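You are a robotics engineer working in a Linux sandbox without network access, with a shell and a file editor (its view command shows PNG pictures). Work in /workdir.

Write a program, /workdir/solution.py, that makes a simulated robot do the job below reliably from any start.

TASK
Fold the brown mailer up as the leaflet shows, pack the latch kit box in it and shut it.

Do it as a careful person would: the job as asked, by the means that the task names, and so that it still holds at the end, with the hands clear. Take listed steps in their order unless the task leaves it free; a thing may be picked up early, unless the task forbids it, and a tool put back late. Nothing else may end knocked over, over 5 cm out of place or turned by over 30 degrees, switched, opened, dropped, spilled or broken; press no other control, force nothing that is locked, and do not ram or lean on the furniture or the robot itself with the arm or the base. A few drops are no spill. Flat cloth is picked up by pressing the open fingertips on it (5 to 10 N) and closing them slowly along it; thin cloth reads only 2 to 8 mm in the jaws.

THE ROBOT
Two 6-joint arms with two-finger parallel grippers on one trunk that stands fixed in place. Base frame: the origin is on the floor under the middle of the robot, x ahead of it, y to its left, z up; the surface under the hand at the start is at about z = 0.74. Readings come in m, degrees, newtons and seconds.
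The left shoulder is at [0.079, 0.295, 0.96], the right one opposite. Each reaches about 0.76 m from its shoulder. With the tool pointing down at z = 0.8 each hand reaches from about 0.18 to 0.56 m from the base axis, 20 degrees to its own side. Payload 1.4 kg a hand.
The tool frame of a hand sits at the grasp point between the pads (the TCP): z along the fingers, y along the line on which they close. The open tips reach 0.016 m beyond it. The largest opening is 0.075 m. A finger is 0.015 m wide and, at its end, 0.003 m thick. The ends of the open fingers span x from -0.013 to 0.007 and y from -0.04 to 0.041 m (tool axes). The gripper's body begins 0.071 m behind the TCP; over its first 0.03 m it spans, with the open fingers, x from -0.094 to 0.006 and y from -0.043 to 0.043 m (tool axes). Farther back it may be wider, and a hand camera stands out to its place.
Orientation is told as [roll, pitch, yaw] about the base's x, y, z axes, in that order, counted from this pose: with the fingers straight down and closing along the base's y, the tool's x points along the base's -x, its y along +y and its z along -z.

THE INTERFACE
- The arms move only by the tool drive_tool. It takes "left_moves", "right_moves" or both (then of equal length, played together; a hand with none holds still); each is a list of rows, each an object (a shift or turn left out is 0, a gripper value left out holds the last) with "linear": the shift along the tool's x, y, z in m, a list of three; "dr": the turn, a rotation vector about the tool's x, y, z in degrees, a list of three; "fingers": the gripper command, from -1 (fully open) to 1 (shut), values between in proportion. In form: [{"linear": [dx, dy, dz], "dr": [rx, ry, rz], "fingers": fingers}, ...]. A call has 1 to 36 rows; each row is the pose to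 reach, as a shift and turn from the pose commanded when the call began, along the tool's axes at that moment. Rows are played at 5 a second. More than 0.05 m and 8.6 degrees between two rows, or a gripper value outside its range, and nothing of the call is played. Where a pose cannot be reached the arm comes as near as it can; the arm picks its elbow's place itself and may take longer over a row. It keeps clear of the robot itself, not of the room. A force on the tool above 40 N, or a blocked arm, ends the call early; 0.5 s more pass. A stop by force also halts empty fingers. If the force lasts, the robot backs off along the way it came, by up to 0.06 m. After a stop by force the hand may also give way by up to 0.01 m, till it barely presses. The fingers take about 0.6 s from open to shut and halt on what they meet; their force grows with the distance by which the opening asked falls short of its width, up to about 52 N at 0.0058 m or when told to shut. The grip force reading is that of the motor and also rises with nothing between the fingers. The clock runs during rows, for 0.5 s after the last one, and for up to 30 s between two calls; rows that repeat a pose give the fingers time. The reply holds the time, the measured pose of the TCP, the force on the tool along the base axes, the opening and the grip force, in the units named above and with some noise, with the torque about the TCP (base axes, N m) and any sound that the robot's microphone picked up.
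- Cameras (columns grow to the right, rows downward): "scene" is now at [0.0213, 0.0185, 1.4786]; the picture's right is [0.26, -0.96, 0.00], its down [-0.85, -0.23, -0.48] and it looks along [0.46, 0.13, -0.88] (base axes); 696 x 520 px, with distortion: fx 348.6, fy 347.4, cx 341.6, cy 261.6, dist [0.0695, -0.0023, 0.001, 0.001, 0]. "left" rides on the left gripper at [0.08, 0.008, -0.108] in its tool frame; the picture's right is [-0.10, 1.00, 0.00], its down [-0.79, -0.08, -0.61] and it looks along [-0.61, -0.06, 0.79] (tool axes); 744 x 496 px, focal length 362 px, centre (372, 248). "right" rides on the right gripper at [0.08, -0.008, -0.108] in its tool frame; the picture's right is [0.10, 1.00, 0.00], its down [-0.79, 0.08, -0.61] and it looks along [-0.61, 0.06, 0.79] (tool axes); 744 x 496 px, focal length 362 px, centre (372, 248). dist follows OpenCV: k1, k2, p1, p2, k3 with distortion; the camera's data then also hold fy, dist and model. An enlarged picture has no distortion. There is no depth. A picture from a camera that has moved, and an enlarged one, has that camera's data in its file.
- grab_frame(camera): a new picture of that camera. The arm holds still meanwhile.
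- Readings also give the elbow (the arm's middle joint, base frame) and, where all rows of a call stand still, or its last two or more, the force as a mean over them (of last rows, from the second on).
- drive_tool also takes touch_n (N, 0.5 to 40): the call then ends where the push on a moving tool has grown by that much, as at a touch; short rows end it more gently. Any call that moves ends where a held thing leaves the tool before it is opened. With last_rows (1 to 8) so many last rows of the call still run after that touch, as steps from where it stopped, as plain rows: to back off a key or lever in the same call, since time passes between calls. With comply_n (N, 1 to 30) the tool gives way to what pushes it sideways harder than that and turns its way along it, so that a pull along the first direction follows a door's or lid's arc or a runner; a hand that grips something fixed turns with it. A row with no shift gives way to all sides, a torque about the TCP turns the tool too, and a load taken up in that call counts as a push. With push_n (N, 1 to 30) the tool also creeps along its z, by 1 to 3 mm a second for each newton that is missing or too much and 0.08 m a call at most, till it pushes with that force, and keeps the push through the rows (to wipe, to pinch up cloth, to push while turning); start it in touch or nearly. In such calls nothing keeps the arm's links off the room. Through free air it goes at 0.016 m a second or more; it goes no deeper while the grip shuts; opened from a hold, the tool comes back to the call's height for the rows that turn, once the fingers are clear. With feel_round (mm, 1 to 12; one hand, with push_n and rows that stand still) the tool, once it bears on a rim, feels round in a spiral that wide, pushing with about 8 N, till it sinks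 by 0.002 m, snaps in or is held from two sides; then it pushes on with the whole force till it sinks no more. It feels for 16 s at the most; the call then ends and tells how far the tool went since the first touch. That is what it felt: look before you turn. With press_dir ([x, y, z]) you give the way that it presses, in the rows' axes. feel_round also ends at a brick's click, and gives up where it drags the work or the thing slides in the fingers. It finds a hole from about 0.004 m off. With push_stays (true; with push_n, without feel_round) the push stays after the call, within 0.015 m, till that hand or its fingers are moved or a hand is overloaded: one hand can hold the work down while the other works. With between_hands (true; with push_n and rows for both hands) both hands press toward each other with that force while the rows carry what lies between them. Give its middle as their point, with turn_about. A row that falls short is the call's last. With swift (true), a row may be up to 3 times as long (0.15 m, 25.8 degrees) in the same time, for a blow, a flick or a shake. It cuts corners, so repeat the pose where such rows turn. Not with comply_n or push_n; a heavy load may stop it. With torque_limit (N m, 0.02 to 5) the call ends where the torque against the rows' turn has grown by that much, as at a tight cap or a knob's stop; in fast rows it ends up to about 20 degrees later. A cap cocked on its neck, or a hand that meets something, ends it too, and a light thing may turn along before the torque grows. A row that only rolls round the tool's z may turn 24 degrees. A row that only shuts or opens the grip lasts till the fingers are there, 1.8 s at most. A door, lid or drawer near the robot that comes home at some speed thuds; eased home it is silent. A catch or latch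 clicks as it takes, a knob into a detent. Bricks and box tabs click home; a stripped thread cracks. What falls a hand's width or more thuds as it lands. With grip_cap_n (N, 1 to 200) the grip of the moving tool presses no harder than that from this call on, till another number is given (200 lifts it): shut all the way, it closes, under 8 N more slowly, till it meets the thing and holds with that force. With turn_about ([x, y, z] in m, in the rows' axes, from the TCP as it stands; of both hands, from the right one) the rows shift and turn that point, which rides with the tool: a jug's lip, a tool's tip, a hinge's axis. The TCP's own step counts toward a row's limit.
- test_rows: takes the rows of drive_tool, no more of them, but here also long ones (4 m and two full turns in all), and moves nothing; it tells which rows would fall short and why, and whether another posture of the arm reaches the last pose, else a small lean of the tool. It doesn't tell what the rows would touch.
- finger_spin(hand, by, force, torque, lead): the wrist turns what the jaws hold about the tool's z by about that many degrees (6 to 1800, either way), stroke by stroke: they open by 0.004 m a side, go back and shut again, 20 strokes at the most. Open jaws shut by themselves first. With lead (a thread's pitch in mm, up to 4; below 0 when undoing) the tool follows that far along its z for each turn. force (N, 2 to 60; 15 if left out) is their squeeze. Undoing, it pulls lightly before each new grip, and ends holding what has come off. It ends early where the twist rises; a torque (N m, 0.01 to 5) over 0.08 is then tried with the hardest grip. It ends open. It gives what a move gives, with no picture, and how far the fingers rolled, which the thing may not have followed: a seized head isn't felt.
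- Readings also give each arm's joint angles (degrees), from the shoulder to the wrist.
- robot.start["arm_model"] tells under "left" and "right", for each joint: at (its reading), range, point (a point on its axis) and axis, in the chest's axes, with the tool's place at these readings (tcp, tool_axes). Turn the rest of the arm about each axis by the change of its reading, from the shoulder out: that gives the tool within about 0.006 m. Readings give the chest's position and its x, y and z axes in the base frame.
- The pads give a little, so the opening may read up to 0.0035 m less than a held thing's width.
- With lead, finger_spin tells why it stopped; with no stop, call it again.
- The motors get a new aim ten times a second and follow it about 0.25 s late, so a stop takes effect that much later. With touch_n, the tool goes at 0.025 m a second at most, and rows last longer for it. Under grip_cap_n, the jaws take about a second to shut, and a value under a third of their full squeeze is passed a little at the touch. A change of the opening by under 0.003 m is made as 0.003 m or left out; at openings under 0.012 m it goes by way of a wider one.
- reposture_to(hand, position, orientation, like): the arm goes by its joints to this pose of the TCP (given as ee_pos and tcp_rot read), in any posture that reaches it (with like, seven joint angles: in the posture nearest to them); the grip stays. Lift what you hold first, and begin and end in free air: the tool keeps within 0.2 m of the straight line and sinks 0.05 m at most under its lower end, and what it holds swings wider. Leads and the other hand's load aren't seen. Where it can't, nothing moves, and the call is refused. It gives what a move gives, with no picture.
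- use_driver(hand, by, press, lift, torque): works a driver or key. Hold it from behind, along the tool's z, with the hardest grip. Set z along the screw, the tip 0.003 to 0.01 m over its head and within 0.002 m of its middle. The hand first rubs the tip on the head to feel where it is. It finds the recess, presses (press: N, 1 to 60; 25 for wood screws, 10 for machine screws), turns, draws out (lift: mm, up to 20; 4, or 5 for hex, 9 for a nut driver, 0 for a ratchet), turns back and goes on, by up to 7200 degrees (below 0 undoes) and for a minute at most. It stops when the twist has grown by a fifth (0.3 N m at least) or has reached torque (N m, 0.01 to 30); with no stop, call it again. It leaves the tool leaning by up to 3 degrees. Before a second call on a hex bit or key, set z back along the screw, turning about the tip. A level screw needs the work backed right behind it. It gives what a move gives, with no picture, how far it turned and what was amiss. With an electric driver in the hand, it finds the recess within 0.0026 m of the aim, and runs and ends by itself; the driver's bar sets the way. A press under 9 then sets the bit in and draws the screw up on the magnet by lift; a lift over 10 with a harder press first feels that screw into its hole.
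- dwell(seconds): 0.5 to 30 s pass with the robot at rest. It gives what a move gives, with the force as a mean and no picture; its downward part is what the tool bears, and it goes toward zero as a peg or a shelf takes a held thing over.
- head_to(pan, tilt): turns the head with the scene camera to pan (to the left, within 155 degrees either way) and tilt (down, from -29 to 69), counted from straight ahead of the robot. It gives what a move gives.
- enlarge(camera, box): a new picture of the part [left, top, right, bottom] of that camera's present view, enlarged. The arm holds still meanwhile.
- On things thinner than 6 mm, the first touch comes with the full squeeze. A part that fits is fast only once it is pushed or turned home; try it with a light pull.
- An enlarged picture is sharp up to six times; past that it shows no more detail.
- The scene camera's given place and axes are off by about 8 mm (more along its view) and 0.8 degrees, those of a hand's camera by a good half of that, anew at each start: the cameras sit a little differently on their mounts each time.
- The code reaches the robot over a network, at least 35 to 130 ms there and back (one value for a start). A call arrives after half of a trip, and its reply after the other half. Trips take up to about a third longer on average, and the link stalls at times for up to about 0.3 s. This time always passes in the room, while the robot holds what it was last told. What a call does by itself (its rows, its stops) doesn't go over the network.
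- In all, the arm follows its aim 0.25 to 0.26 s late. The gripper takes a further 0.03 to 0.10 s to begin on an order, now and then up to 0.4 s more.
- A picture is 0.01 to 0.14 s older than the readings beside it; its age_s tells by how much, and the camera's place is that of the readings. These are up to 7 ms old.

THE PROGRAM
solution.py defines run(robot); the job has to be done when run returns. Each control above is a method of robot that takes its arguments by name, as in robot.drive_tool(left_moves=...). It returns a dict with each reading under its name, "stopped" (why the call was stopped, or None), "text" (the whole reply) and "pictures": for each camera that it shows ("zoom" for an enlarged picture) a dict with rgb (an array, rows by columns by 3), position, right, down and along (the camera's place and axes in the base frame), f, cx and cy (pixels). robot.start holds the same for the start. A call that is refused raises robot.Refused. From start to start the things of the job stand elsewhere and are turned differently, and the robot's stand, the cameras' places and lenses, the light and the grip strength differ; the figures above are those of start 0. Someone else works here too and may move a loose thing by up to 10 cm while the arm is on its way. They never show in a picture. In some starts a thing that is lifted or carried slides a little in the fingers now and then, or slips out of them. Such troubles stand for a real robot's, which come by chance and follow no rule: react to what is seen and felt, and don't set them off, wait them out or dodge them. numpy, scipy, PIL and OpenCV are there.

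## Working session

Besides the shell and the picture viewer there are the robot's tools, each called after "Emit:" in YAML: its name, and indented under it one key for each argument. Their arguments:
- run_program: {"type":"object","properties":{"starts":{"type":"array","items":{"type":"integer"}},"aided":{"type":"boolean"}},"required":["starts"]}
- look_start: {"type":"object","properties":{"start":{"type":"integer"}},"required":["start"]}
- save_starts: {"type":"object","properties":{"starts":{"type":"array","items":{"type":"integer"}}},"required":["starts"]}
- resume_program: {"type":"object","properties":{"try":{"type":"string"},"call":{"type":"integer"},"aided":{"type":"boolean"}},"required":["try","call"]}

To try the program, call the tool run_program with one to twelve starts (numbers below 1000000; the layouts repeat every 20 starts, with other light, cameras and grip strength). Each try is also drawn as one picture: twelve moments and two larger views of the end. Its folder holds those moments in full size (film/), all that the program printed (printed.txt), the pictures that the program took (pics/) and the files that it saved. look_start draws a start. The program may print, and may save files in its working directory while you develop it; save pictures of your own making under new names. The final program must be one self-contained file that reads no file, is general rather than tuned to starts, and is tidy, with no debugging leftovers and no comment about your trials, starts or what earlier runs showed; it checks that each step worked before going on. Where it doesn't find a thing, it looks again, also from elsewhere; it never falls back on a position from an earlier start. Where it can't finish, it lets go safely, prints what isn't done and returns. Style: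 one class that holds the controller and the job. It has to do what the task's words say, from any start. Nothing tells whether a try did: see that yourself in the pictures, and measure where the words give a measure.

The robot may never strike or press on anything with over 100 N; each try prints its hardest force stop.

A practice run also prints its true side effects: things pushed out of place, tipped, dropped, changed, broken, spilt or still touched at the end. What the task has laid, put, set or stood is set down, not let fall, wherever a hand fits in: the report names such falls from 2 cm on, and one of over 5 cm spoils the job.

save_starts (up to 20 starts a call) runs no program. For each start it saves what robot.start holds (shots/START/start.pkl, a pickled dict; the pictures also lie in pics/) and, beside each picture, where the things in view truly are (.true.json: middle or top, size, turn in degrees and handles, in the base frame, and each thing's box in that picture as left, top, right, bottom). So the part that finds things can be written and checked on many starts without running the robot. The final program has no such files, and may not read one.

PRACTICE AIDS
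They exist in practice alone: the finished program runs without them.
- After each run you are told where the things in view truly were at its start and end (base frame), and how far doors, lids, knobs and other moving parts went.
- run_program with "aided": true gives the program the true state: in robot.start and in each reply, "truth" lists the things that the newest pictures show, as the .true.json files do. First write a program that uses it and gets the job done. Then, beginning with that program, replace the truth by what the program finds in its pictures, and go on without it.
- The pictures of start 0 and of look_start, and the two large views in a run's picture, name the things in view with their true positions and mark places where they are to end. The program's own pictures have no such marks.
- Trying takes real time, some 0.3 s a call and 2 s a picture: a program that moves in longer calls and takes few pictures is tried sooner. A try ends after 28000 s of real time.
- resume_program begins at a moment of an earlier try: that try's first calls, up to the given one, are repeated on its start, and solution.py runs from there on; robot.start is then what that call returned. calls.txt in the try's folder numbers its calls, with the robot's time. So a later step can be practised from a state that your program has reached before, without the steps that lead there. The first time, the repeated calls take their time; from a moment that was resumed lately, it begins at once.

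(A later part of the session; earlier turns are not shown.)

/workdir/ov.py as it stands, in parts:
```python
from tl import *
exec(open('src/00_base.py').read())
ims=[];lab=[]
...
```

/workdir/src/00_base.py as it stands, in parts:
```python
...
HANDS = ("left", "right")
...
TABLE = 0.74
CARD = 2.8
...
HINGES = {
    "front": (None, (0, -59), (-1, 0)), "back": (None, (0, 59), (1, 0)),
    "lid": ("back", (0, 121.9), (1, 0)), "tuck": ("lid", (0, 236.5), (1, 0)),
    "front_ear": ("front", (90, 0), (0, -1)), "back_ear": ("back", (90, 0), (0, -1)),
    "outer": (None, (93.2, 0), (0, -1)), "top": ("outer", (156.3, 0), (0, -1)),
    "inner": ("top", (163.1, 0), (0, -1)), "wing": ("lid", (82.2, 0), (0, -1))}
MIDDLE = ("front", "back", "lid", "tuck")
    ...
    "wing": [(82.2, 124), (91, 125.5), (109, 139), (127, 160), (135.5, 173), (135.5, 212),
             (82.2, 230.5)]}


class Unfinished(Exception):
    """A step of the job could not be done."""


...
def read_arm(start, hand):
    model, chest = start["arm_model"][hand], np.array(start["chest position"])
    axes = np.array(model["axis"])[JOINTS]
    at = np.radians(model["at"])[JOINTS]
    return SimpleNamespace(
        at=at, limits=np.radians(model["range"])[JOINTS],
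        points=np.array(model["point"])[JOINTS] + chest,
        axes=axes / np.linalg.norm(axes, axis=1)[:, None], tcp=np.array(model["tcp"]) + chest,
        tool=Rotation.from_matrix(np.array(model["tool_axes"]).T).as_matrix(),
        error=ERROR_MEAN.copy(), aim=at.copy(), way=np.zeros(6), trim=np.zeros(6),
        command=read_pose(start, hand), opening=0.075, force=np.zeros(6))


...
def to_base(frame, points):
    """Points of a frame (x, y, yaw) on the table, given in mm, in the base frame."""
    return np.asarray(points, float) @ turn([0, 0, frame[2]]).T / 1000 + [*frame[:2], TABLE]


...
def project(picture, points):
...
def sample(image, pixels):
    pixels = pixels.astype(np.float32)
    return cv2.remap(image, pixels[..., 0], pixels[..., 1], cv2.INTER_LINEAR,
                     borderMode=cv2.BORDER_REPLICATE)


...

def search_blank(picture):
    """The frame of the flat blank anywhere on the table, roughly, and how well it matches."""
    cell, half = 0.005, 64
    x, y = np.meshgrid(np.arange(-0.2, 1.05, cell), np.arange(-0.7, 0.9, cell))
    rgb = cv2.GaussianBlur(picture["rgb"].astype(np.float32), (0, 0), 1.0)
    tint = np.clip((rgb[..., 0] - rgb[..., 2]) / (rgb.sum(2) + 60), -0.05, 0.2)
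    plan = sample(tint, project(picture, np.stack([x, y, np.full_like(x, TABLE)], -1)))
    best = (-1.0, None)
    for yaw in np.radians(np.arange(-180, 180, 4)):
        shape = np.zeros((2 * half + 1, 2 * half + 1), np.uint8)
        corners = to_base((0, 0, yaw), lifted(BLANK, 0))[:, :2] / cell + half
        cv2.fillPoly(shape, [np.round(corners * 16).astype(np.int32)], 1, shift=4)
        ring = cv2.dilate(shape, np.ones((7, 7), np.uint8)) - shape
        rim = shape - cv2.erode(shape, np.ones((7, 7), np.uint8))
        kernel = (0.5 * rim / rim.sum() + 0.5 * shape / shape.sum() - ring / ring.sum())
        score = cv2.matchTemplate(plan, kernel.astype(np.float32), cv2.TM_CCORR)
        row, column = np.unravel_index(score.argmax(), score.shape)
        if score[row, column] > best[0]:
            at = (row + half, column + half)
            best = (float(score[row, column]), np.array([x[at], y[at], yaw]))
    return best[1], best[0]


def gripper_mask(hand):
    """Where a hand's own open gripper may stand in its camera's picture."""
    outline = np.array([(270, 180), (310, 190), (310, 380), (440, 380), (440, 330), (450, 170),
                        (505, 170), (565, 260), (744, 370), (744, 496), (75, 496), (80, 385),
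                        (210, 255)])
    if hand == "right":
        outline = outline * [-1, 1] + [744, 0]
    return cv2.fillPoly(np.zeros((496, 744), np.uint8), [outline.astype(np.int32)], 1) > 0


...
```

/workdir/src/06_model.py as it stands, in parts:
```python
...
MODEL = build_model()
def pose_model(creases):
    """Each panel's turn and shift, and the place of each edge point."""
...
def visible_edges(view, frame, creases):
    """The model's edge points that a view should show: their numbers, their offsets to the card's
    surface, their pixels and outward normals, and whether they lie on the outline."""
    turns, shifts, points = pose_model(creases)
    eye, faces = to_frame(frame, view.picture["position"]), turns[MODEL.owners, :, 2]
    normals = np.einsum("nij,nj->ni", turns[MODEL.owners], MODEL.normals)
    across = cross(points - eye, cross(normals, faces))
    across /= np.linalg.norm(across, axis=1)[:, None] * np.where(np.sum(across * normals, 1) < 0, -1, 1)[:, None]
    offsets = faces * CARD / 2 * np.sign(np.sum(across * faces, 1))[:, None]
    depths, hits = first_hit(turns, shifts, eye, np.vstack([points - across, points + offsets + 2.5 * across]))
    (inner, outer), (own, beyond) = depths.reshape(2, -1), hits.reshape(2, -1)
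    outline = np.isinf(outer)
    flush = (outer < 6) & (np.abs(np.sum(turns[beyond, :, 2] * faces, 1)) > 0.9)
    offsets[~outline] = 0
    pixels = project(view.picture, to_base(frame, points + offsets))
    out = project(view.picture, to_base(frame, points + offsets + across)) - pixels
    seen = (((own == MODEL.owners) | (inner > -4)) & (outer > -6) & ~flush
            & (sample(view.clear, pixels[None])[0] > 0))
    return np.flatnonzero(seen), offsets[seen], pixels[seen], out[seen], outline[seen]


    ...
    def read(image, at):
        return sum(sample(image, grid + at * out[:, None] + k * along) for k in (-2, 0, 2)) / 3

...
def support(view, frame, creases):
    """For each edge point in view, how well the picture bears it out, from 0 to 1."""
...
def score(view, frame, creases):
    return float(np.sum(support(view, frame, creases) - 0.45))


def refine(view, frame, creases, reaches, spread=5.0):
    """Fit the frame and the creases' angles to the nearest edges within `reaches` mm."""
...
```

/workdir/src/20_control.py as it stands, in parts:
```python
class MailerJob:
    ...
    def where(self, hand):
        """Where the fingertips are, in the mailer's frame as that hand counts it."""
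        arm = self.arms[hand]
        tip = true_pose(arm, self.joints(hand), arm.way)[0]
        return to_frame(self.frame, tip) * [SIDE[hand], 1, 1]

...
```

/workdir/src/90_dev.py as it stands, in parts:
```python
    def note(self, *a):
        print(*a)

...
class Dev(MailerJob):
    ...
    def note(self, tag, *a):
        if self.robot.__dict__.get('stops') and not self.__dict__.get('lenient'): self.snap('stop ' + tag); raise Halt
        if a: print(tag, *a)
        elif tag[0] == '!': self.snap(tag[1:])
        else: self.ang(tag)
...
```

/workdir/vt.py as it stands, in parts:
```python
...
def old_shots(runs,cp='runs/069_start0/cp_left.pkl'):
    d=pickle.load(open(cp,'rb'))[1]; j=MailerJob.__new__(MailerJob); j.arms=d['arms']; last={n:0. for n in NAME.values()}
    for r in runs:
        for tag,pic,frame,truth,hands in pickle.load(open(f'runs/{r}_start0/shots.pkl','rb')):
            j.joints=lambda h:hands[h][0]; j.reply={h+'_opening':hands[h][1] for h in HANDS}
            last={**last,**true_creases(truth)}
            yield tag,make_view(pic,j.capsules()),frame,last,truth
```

View /workdir/v/a.png

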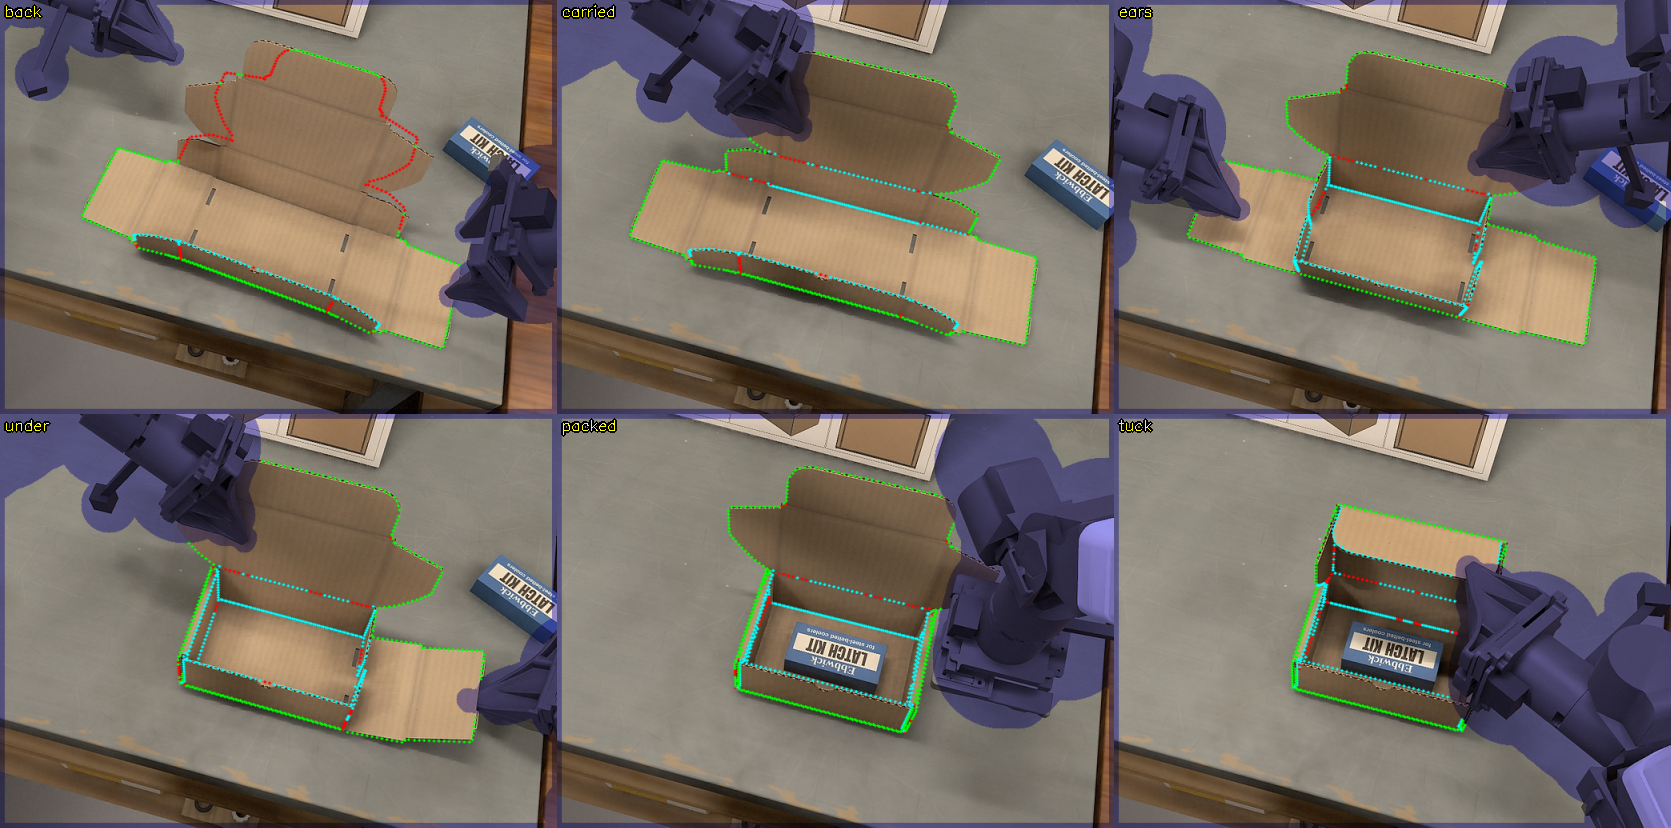

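```bash
cd /workdir
python3 - <<'E'
s=open('src/06_model.py').read()
s=s.replace('''    flush = (outer < 6) & (np.abs(np.sum(turns[beyond, :, 2] * faces, 1)) > 0.9)
''','''    behind = turns[beyond, :, 2]
    flush = (~outline & (np.abs(np.sum(behind * faces, 1)) > 0.9)
             & (np.abs(np.sum(behind * (points - shifts[beyond]), 1) - CARD / 2) < 2.5))
''')
s=s.replace('''    across /= np.linalg.norm(across, axis=1)[:, None] * np.where(np.sum(across * normals, 1) < 0, -1, 1)[:, None]
''','''    across /= np.copysign(np.linalg.norm(across, axis=1), np.sum(across * normals, 1))[:, None]
''')
s+='''def fit_mailer(view, frame, guesses, loose):
    """The frame and the creases that fit a view best, from several guesses of the creases. Those
    named in `loose` may have any angle."""
    fits = []
    for creases in guesses:
        place, creases = refine(view, frame, creases, (14, 9, 5))
        for name in loose:
            options = [creases] + [{**creases, name: angle} for angle in range(-12, 125, 4)]
            marks = [score(view, place, option) for option in options]
            creases = options[np.argmax(marks) if max(marks) > marks[0] + 2 else 0]
        fits.append(refine(view, place, creases, (5, 3, 3)))
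    return max(fits, key=lambda fit: score(view, *fit))


def search_mailer(picture, near, creases):
    """The mailer's frame anywhere on the table, roughly, by its outline as seen near a place."""
    cell, half = 0.005, 64
    x, y = np.meshgrid(np.arange(-0.2, 1.05, cell), np.arange(-0.7, 0.9, cell))
    rgb = cv2.GaussianBlur(picture["rgb"].astype(np.float32), (0, 0), 1.0)
    tint = np.clip((rgb[..., 0] - rgb[..., 2]) / (rgb.sum(2) + 60), -0.05, 0.2)
    plan = sample(tint, project(picture, np.stack([x, y, np.full_like(x, TABLE)], -1)))
    points, eye, best = pose_model(creases)[2], picture["position"], (-1.0, None)
    for yaw in np.radians(np.arange(-180, 180, 4)):
        rays = to_base((*near[:2], yaw), points) - eye
        shadow = ((eye + rays * (TABLE - eye[2]) / rays[:, 2:])[:, :2] - near[:2]) / cell + half
        shape = np.zeros((2 * half + 1, 2 * half + 1), np.uint8)
        for k in range(len(MODEL.panels)):
            corners = np.round(shadow[MODEL.owners == k] * 16).astype(np.int32)
            cv2.fillPoly(shape, [cv2.convexHull(corners)], 1, shift=4)
        ring = cv2.dilate(shape, np.ones((7, 7), np.uint8)) - shape
        rim = shape - cv2.erode(shape, np.ones((7, 7), np.uint8))
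        kernel = 0.5 * rim / rim.sum() + 0.5 * shape / shape.sum() - ring / ring.sum()
        match = cv2.matchTemplate(plan, kernel.astype(np.float32), cv2.TM_CCORR)
        row, column = np.unravel_index(match.argmax(), match.shape)
        if match[row, column] > best[0]:
            at = (row + half, column + half)
            best = (float(match[row, column]), np.array([x[at], y[at], yaw]))
    return best[1]


'''
open('src/06_model.py','w').write(s)
s=open('src/00_base.py').read()
i,k=s.index('def search_blank'),s.index('def gripper_mask')
s=s[:i]+s[k:]
s=s.replace('''class Unfinished(Exception):
    """A step of the job could not be done."""
''','''FLAT = dict.fromkeys([*MIDDLE] + [f"{hand} {panel}" for hand in HANDS for panel in HINGES
                                  if panel not in MIDDLE], 0.0)


class Setback(Exception):
    """A step was cut short, and may be tried again."""


class Unfinished(Exception):
    """The job cannot be taken further."""
''').replace('''(82.2, 230.5)]}


FLAT''','''(82.2, 230.5)]}
FLAT''')
s=s.replace("way=np.zeros(6), trim=np.zeros(6),","way=np.zeros(6),")
open('src/00_base.py','w').write(s)
E
cat > o.py <<'E'
from vt import *
rng=np.random.default_rng(0)
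for k,(tag,view,frame,cr,truth) in enumerate(old_shots(['069','071','073','074','076'])):
    if k not in (4,9,12,15,17,21,23,27): continue
    f0,c0=refine(view,frame,cr,(12,8,5,3,3)); bad=[]
    t=time.time()
    for n in cr:
        wrong={**cr,n:0. if cr[n]>30 else 85.}
        f,c=fit_mailer(view,f0+rng.normal(0,1,3)*[.004,.004,.03],[wrong],[n])
        if abs(c[n]-cr[n])>7 or np.abs(f-f0)[:2].max()>.002: bad.append((n,round(c[n]),round(cr[n]),round(np.abs(f-f0)[:2].max()*1000),round(support(view,f,c).mean(),2)))
    t=(time.time()-t)/16
    g=search_mailer(view.picture,f0+[.07,.07,0],cr)
    print(k,tag,'%.2fs'%t,'%.2f'%support(view,f0,c0).mean(),'search',(g-f0)*[1000,1000,57.3],bad)
E
OMP_NUM_THREADS=1 python3 o.py
```

```text
Traceback (most recent call last):
  File "/workdir/o.py", line 9, in <module>
    f,c=fit_mailer(view,f0+rng.normal(0,1,3)*[.004,.004,.03],[wrong],[n])
        ~~~~~~~~~~^^^^^^^^^^^^^^^^^^^^^^^^^^^^^^^^^^^^^^^^^^^^^^^^^^^^^^^
  File "<string>", line 573, in fit_mailer
  File "/workdir/geo.py", line 90, in score
    j=MailerJob.__new__(MailerJob); j.frame=np.array([x,y,-np.pi/2]); a=ARMS[h]
                                                                        ~~~~^^^
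TypeError: unhashable type: 'types.SimpleNamespace'
```

```bash
cd /workdir; ls; wc -l src/*.py; cat mk.sh; cat src/00_base.py
```

```text
exp
geo.py
mk.sh
o.py
o2.py
old
ov.py
pics
runs
shots
show.py
solution.py
src
start0
tl.py
v
vt.py
  380 src/00_base.py
   27 src/05_kit.py
  197 src/06_model.py
  237 src/20_control.py
   57 src/30_prepare.py
  256 src/40_fold.py
   96 src/50_shut.py
   78 src/90_dev.py
    3 src/91_fine.py
 1331 total
#!/bin/bash
# build a development solution.py: mk.sh exp/<file>.py
cd /workdir; cat src/[0-8]*.py src/9*.py $1 > solution.py; python3 -c "import ast;ast.parse(open('solution.py').read())"
"""Fold a roll-end mailer, pack the latch kit box in it and shut it.

Lengths in the mailer's frame are in mm: u runs to the right along the hinge of the lid, v from
the front wall to the back wall, w up from the table. The base frame is in metres. A hand's pose
is that of the point between its fingertips.
"""
from types import SimpleNamespace

import cv2
import numpy as np
from scipy.optimize import least_squares
from scipy.spatial.transform import Rotation

HANDS = ("left", "right")
SIDE = {"left": -1, "right": 1}
TABLE = 0.74
CARD = 2.8
KIT = (104.0, 50.0, 28.0)
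ROW_TIME = 0.2

# The arm: its six joints among the seven readings, the fingertips in the tool frame, and how far
# friction keeps each joint behind its command.
JOINTS = [0, 1, 3, 4, 5, 6]
TOOL_DOWN = np.diag([-1.0, 1.0, -1.0])
TIP = np.array([0.007, 0.0, 0.014])
LAG = np.radians([0.25, 0.75, 0.65, 0.5, 0.45, 0.4])
STIFFNESS = np.array([80.0, 80.0, 80.0, 10.0, 10.0, 10.0])
# What lies between the motors and the links: give under weight (rad per N m) and play (rad).
GIVE = np.array([0.0, 0.76, 0.47, 5.3, 5.8, 0.0]) * 1e-3
PLAY_BY_MOTION = np.array([3.3, 1.1, 0.5, 0.5, 1.15, 1.1]) * 1e-3
PLAY_BY_WEIGHT = np.array([0.0, 0.0, 0.0, 2.0, 2.0, 0.0]) * 1e-3
# An arm's own errors, as mean and spread: six joint zeros, the shift and the tilt of its foot,
# the fingers' place across the tool, and the turn of the hand camera.
ERROR_MEAN = np.array([0, 5, 2.5, 0, 0, 0, 0, 0, -0.7, 0, 0, -1.1, 0, 0, 0]) * 1e-3
ERROR_SPREAD = np.array([20, 6, 7, 25, 25, 40, 15, 15, 1.5, 3, 20, 0.8, 6, 6, 6]) * 1e-3

# The right half of the flat blank's outline.
HALF_BLANK = np.array([
    (0, -110.5), (5.5, -112.2), (9.5, -116.3), (11, -121.8), (90, -121.8), (90, -120.3),
    (119, -118.3), (144, -104.5), (144, -66), (140, -62), (156.3, -60.6), (156.3, -56.5),
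    (223.5, -53.5), (223.5, 53.5), (156.3, 56.5), (156.3, 60.6), (140, 62), (144, 66),
    (144, 104.5), (119, 118.3), (90, 120.3), (82, 124), (91, 125.5), (100, 131), (109, 139),
    (118, 149), (127, 160), (135.5, 173), (135.5, 212), (82.2, 230.5), (82.2, 236.5),
    (77.3, 236.5), (77.3, 270), (75.5, 279), (70.5, 286.7), (63, 291.7), (54, 293.5), (0, 293.5)])
BLANK = np.vstack([HALF_BLANK, (HALF_BLANK * [-1, 1])[-2:0:-1]])
SLOTS = [np.array([(84.3, 18.6), (84.3, 43.2), (88.7, 43.2), (88.7, 18.6)])[::a * b] * [a, b]
         for a in (1, -1) for b in (1, -1)]

# The panels of the right half: the panel each hangs on, and its crease's place and direction.
HINGES = {
    "front": (None, (0, -59), (-1, 0)), "back": (None, (0, 59), (1, 0)),
    "lid": ("back", (0, 121.9), (1, 0)), "tuck": ("lid", (0, 236.5), (1, 0)),
    "front_ear": ("front", (90, 0), (0, -1)), "back_ear": ("back", (90, 0), (0, -1)),
    "outer": (None, (93.2, 0), (0, -1)), "top": ("outer", (156.3, 0), (0, -1)),
    "inner": ("top", (163.1, 0), (0, -1)), "wing": ("lid", (82.2, 0), (0, -1))}
MIDDLE = ("front", "back", "lid", "tuck")
# Their outlines, counterclockwise; None is the floor.
OUTLINES = {
    None: [(93.2, -59), (93.2, 59)], "front": [(90, -121.8), (90, -59)],
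    "back": [(90, 59), (90, 121.9)], "lid": [(82.2, 121.9), (82.2, 236.5)],
    "tuck": [(77.3, 236.5), (77.3, 272), (70.5, 286.7), (56, 293.5)],
    "front_ear": [(90, -62), (90, -120.3), (119, -118.3), (144, -104.5), (144, -62)],
    "back_ear": [(90, 62), (144, 62), (144, 104.5), (119, 118.3), (90, 120.3)],
    "outer": [(93.2, -60.6), (156.3, -60.6), (156.3, 60.6), (93.2, 60.6)],
    "top": [(156.3, -56.5), (163.1, -56.5), (163.1, 56.5), (156.3, 56.5)],
    "inner": [(163.1, -56.5), (223.5, -53.5), (223.5, 53.5), (163.1, 56.5)],
    "wing": [(82.2, 124), (91, 125.5), (109, 139), (127, 160), (135.5, 173), (135.5, 212),
             (82.2, 230.5)]}
FLAT = dict.fromkeys([*MIDDLE] + [f"{hand} {panel}" for hand in HANDS for panel in HINGES
                                  if panel not in MIDDLE], 0.0)


class Setback(Exception):
    """A step was cut short, and may be tried again."""


class Unfinished(Exception):
    """The job cannot be taken further."""


def unit(v):
    v = np.asarray(v, float)
    return v / np.linalg.norm(v)


def cross(a, b):
    return np.stack([a[..., 1] * b[..., 2] - a[..., 2] * b[..., 1],
                     a[..., 2] * b[..., 0] - a[..., 0] * b[..., 2],
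                     a[..., 0] * b[..., 1] - a[..., 1] * b[..., 0]], -1)


def turn(vector):
    return cv2.Rodrigues(np.asarray(vector, float))[0]


def turn_vector(rotation):
    return Rotation.from_matrix(rotation).as_rotvec()


def read_pose(reply, hand):
    rotation = Rotation.from_euler("xyz", reply[hand + "_tcp_rot"], degrees=True).as_matrix()
    return np.array(reply[hand + "_ee_pos"]), rotation @ TOOL_DOWN


def read_arm(start, hand):
    model, chest = start["arm_model"][hand], np.array(start["chest position"])
    axes = np.array(model["axis"])[JOINTS]
    at = np.radians(model["at"])[JOINTS]
    return SimpleNamespace(
        at=at, limits=np.radians(model["range"])[JOINTS],
        points=np.array(model["point"])[JOINTS] + chest,
        axes=axes / np.linalg.norm(axes, axis=1)[:, None], tcp=np.array(model["tcp"]) + chest,
        tool=Rotation.from_matrix(np.array(model["tool_axes"]).T).as_matrix(),
        error=ERROR_MEAN.copy(), aim=at.copy(), way=np.zeros(6),
        command=read_pose(start, hand), opening=0.075, force=np.zeros(6))


def chain(arm, q):
    """The TCP, the tool's axes, and each joint's point and axis, as the motors read them."""
    rotation, shift = np.eye(3), np.zeros(3)
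    points, axes = np.empty((6, 3)), np.empty((6, 3))
    for i in range(6):
        points[i], axes[i] = rotation @ arm.points[i] + shift, rotation @ arm.axes[i]
        rotation = rotation @ turn(arm.axes[i] * (q[i] - arm.at[i]))
        shift = points[i] - rotation @ arm.points[i]
    return rotation @ arm.tcp + shift, rotation @ arm.tool, points, axes


def error_terms(arm, q, way):
    """The fingertips' pose as read, its Jacobian, and its error: a known part, and one column
    for each of the arm's own errors."""
    tcp, tool, points, axes = chain(arm, q)
    tip = tcp + tool @ TIP
    jacobian = np.vstack([cross(axes, tip - points).T, axes.T])
    masses = np.array([0.0, 1.47, 0.98, 0.47, 0.4, 0.7])[:, None]
    centres = np.array([points[0], (points[1] + points[2]) / 2, (points[2] + points[3]) / 2,
                        (points[3] + points[5]) / 2, points[5], tcp + tool @ [-0.04, 0, -0.09]])
    levers = (np.cumsum((masses * centres)[::-1], 0)[::-1]
              - np.cumsum(masses[::-1], 0)[::-1] * points)
    weight = 9.81 * (axes[:, 1] * levers[:, 0] - axes[:, 0] * levers[:, 1])
    known = jacobian @ (GIVE * weight + PLAY_BY_WEIGHT * np.tanh(weight / 0.1)
                        - PLAY_BY_MOTION * way)
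    known[:3] += (0.0004 * tool[:, 2] - 0.0011 * np.array([axes[1, 1], -axes[1, 0], 0.0])
                  - 0.002 * (points[3] - points[1]))
    columns = np.zeros((6, 12))
    columns[:, :6] = jacobian
    columns[:3, 6:9] = np.eye(3)
    columns[:3, 9:11] = cross(np.eye(3)[:2], tip - points[0]).T
    columns[3:5, 9:11] = np.eye(2)
    columns[:3, 11] = tool[:, 0]
    return tip, tool, jacobian, known, columns


def true_pose(arm, q, way):
    tip, tool, jacobian, known, columns = error_terms(arm, q, way)
    error = known + columns @ arm.error[:12]
    return tip + error[:3], turn(error[3:]) @ tool, jacobian


def solve_joints(arm, tip, tool, q, way=0.0, as_read=False):
    """Joint readings near q for a pose, and by how much (m) they miss it. The tool's turn
    yields before its place."""
    q = q.copy()
    scale = np.array([1, 1, 1, 0.05, 0.05, 0.05])
    for _ in range(40):
        if as_read:
            at, axes, points, joint_axes = chain(arm, q)
            jacobian = np.vstack([cross(joint_axes, at - points).T, joint_axes.T])
        else:
            at, axes, jacobian = true_pose(arm, q, way)
        miss = np.r_[tip - at, turn_vector(tool @ axes.T)] * scale
        jacobian = jacobian * scale[:, None]
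        pull = jacobian.T @ miss
        margin = 0.0 if as_read else 0.03
        low, high = arm.limits[:, 0] + margin, arm.limits[:, 1] - margin
        jacobian[:, ((q <= low) & (pull < 0)) | ((q >= high) & (pull > 0))] = 0
        step = np.linalg.solve(jacobian.T @ jacobian + 1e-6 * np.eye(6), jacobian.T @ miss)
        largest = np.abs(step).max()
        q = np.clip(q + step * min(1.0, 0.4 / max(largest, 1e-9)), low, high)
        if largest < 2e-4:
            break
    return q, float(np.linalg.norm(miss))


def goal(place, axes, opening=0.0, force=(0, 0, 0), torque=(0, 0, 0)):
    """Where a hand is to be, how far open (mm), and how it is to push (N) and twist (N m) there."""
    return np.array(place, float), axes, opening, np.array([*force, *torque], float)


def tool_axes(along, camera):
    """The tool frame with its fingers pointing `along` and its camera on the side `camera`."""
    z = unit(along)
    x = unit(camera - (camera @ z) * z)
    return np.column_stack([x, cross(z, x), z])


def leaning(toward, tilt, camera):
    """The tool frame whose fingers lean by `tilt` toward one bearing, with the camera at another
    (degrees from the u axis)."""
    toward, tilt, camera = np.radians([toward, tilt, camera])
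    return (turn(tilt * np.array([np.sin(toward), -np.cos(toward), 0]))
            @ tool_axes([0, 0, -1], np.array([np.cos(camera), np.sin(camera), 0])))


def pad(place, axes, opening, force=(0, 0, 0), facing=1):
    """The goal that puts the tip of one pad at `place`: the one facing along the tool's y, or
    (facing -1) against it."""
    return goal(place + facing * axes[:, 1] * opening / 2, axes, opening, force)


def poke(place, normal, axes, force=(0, 0, 0)):
    """The goal in which the shut fingers' end, coming along `normal`, meets a face at `place`."""
    middle = place - normal * (np.abs(normal @ axes) @ [5.5, 3.0, 0.0])
    return goal(middle + axes @ [5.5, 0, -1], axes, 0, force)


def folded(panel, angles):
    """The turn and the shift that take a panel from the flat blank to where it is folded."""
    if panel is None:
        return np.eye(3), np.zeros(3)
    parent, place, direction = HINGES[panel]
    rotation, shift = folded(parent, angles)
    own = turn(np.radians(angles.get(panel, 0.0)) * np.array([*direction, 0.0]))
    pivot = np.array([*place, CARD / 2])
    return rotation @ own, shift + rotation @ (pivot - own @ pivot)


def on_panel(panel, place, **angles):
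    rotation, shift = folded(panel, angles)
    return rotation @ place + shift


def to_base(frame, points):
    """Points of a frame (x, y, yaw) on the table, given in mm, in the base frame."""
    return np.asarray(points, float) @ turn([0, 0, frame[2]]).T / 1000 + [*frame[:2], TABLE]


def to_frame(frame, points):
    return (np.asarray(points, float) - [*frame[:2], TABLE]) @ turn([0, 0, frame[2]]) * 1000


def lifted(outline, w):
    outline = np.asarray(outline, float)
    return np.concatenate([outline, np.full(outline.shape[:-1] + (1,), float(w))], -1)


def moved(picture, correction):
    """The picture with its camera shifted and turned by `correction`."""
    rotation = turn(correction[3:6])
    return {**picture, "position": picture["position"] + correction[:3],
            **{key: rotation @ picture[key] for key in ("right", "down", "along")}}


def project(picture, points):
    offset = points - picture["position"]
    depth = np.maximum(offset @ picture["along"], 1e-3)
    x, y = offset @ picture["right"] / depth, offset @ picture["down"] / depth
    if "dist" in picture:
        k1, k2, p1, p2, k3 = picture["dist"]
        r = np.minimum(x * x + y * y, 4.0)
        gain = 1 + r * (k1 + r * (k2 + r * k3))
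        x, y = (x * gain + 2 * p1 * x * y + p2 * (r + 2 * x * x),
                y * gain + p1 * (r + 2 * y * y) + 2 * p2 * x * y)
    return np.stack([picture["cx"] + picture["f"] * x,
                     picture["cy"] + picture.get("fy", picture["f"]) * y], -1)


def sample(image, pixels):
    pixels = pixels.astype(np.float32)
    return cv2.remap(image, pixels[..., 0], pixels[..., 1], cv2.INTER_LINEAR,
                     borderMode=cv2.BORDER_REPLICATE)


def warmth(rgb):
    """High on brown card, low on the bench and on the robot."""
    smooth = cv2.GaussianBlur(rgb.astype(np.float32), (0, 0), 0.7)
    return smooth[..., 0] - 0.5 * (smooth[..., 1] + smooth[..., 2])


def blank_edges():
    """Points along the blank's plain edges, with their outward normals."""
    points, normals = [], []
    for outline in [BLANK] + SLOTS:
        for a, b in zip(outline, np.roll(outline, -1, 0)):
            count = int(np.linalg.norm(b - a) / 4)
            for k in range(count if count > 1 else 0):
                u, v = a + (b - a) * (k + 0.5) / count
                at_tab = abs(u) > 222 and 17 < abs(v) < 45
                at_cut = (135 < abs(u) < 150 and 58 < abs(v) < 64
                          or 80 < abs(u) < 100 and 118 < v < 132)
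                if not (at_tab or at_cut):
                    points.append((u, v, CARD))
                    normals.append(unit([b[1] - a[1], a[0] - b[0], 0]))
    return np.array(points), np.array(normals)


def match_edges(picture, image, points, normals, reach, hidden=None):
    """Where, within `reach` pixels of each edge point, the image falls off most steeply outward.
    Gives the points that found an edge, with the edge's pixel and normal."""
    at = project(picture, points)
    along = project(picture, points + 0.001 * cross(normals, np.array([0.0, 0, 1]))) - at
    out = along[:, ::-1] * [1, -1] / np.maximum(np.linalg.norm(along, axis=1), 1e-9)[:, None]
    out *= np.sign(np.sum(out * (project(picture, points + 0.001 * normals) - at), 1))[:, None]
    seen = np.all((at > 4) & (at < np.array(image.shape[::-1]) - 5), 1)
    if hidden is not None:
        seen[seen] = ~hidden[at[seen, 1].astype(int), at[seen, 0].astype(int)]
    index = np.flatnonzero(seen)
    if len(index) < 20:
        return index[:0], at[:0], out[:0]
    at, out = at[index], out[index]
    steps = np.arange(-reach - 3, reach + 3.01, 0.5)
    profile = sample(image, at[:, None] + out[:, None] * steps[:, None])
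    fall, steps = profile[:, :-4] - profile[:, 4:], steps[2:-2]
    best = (fall * (1 - 0.4 * (steps / (reach + 3)) ** 2))[:, 1:-1].argmax(1) + 1
    before, peak, after = (fall[np.arange(len(at)), best + k] for k in (-1, 0, 1))
    fine = np.clip(0.5 * (before - after) / np.minimum(before - 2 * peak + after, -1e-6), -1, 1)
    good = peak > max(3.0, 0.3 * np.percentile(peak, 75))
    return index[good], (at + out * (steps[best] + 0.5 * fine)[:, None])[good], out[good]


def fit_blank(picture, frame, spread, reaches, hidden=None):
    """Fit the flat blank's outline to a picture by correcting the camera (6 values) and the
    blank's frame (3 values), each by about its `spread`."""
    image, x, spread = warmth(picture["rgb"]), np.zeros(9), np.array(spread)
    points, normals = blank_edges()
    for reach in reaches:
        now = frame + x[6:]
        index, pixels, out = match_edges(moved(picture, x), image, to_base(now, points),
                                         normals @ turn([0, 0, now[2]]).T, reach, hidden)
        if len(index) < 50:
            return None

        def misses(y):
            at = project(moved(picture, y * spread), to_base(frame + (y * spread)[6:], points[index]))
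            return np.r_[np.sum((at - pixels) * out, 1), 0.5 * y]

        fit = least_squares(misses, x / spread, loss="cauchy", f_scale=max(0.5, reach / 5),
                            x_scale="jac", max_nfev=15)
        x = fit.x * spread
    close = np.abs(fit.fun[:-9]) < 1.2
    slope = fit.jac[:-9, :6] / spread[:6]
    return SimpleNamespace(camera=x[:6], frame=frame + x[6:], share=close.mean(),
                           count=int(close.sum()), information=slope.T @ slope)


def gripper_mask(hand):
    """Where a hand's own open gripper may stand in its camera's picture."""
    outline = np.array([(270, 180), (310, 190), (310, 380), (440, 380), (440, 330), (450, 170),
                        (505, 170), (565, 260), (744, 370), (744, 496), (75, 496), (80, 385),
                        (210, 255)])
    if hand == "right":
        outline = outline * [-1, 1] + [744, 0]
    return cv2.fillPoly(np.zeros((496, 744), np.uint8), [outline.astype(np.int32)], 1) > 0


def find_fingertips(pictures, tool):
    """The middle of the open fingertips, as the first picture's camera is said to see it."""
    left, top, zoom = 200, 150, 4
    grey = np.percentile([p["rgb"][top:top + 120, left:left + 350].mean(2) for p in pictures], 75, 0)
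    grey = cv2.resize(grey.astype(np.float32), None, fx=zoom, fy=zoom, interpolation=cv2.INTER_CUBIC)
    picture, rays = pictures[0], []
    for start in (0, 175 * zoom):
        part = grey[:, start:start + 175 * zoom]
        level = (np.percentile(part[-60:], 12) + np.median(part[:100])) / 2
        labels = cv2.connectedComponents((part < level).astype(np.uint8))[1]
        if not labels[-1].any():
            return None
        rows, columns = np.nonzero(labels == np.bincount(labels[-1][labels[-1] > 0]).argmax())
        end = (rows > rows.min() + 3) & (rows <= rows.min() + 8)
        x = left + (start + columns[end].mean() + 0.5) / zoom - 0.5
        y = top + (rows.min() + 0.5) / zoom - 0.5
        rays.append(picture["along"] + (picture["right"] * (x - picture["cx"])
                                        + picture["down"] * (y - picture["cy"])) / picture["f"])
    span = np.column_stack([-rays[0], rays[1]])
    depths = np.linalg.lstsq(span, 0.078 * tool[:, 1], rcond=None)[0]
    if np.linalg.norm(span @ depths - 0.078 * tool[:, 1]) > 0.002:
        return None
    return picture["position"] + (depths[0] * rays[0] + depths[1] * rays[1]) / 2
```

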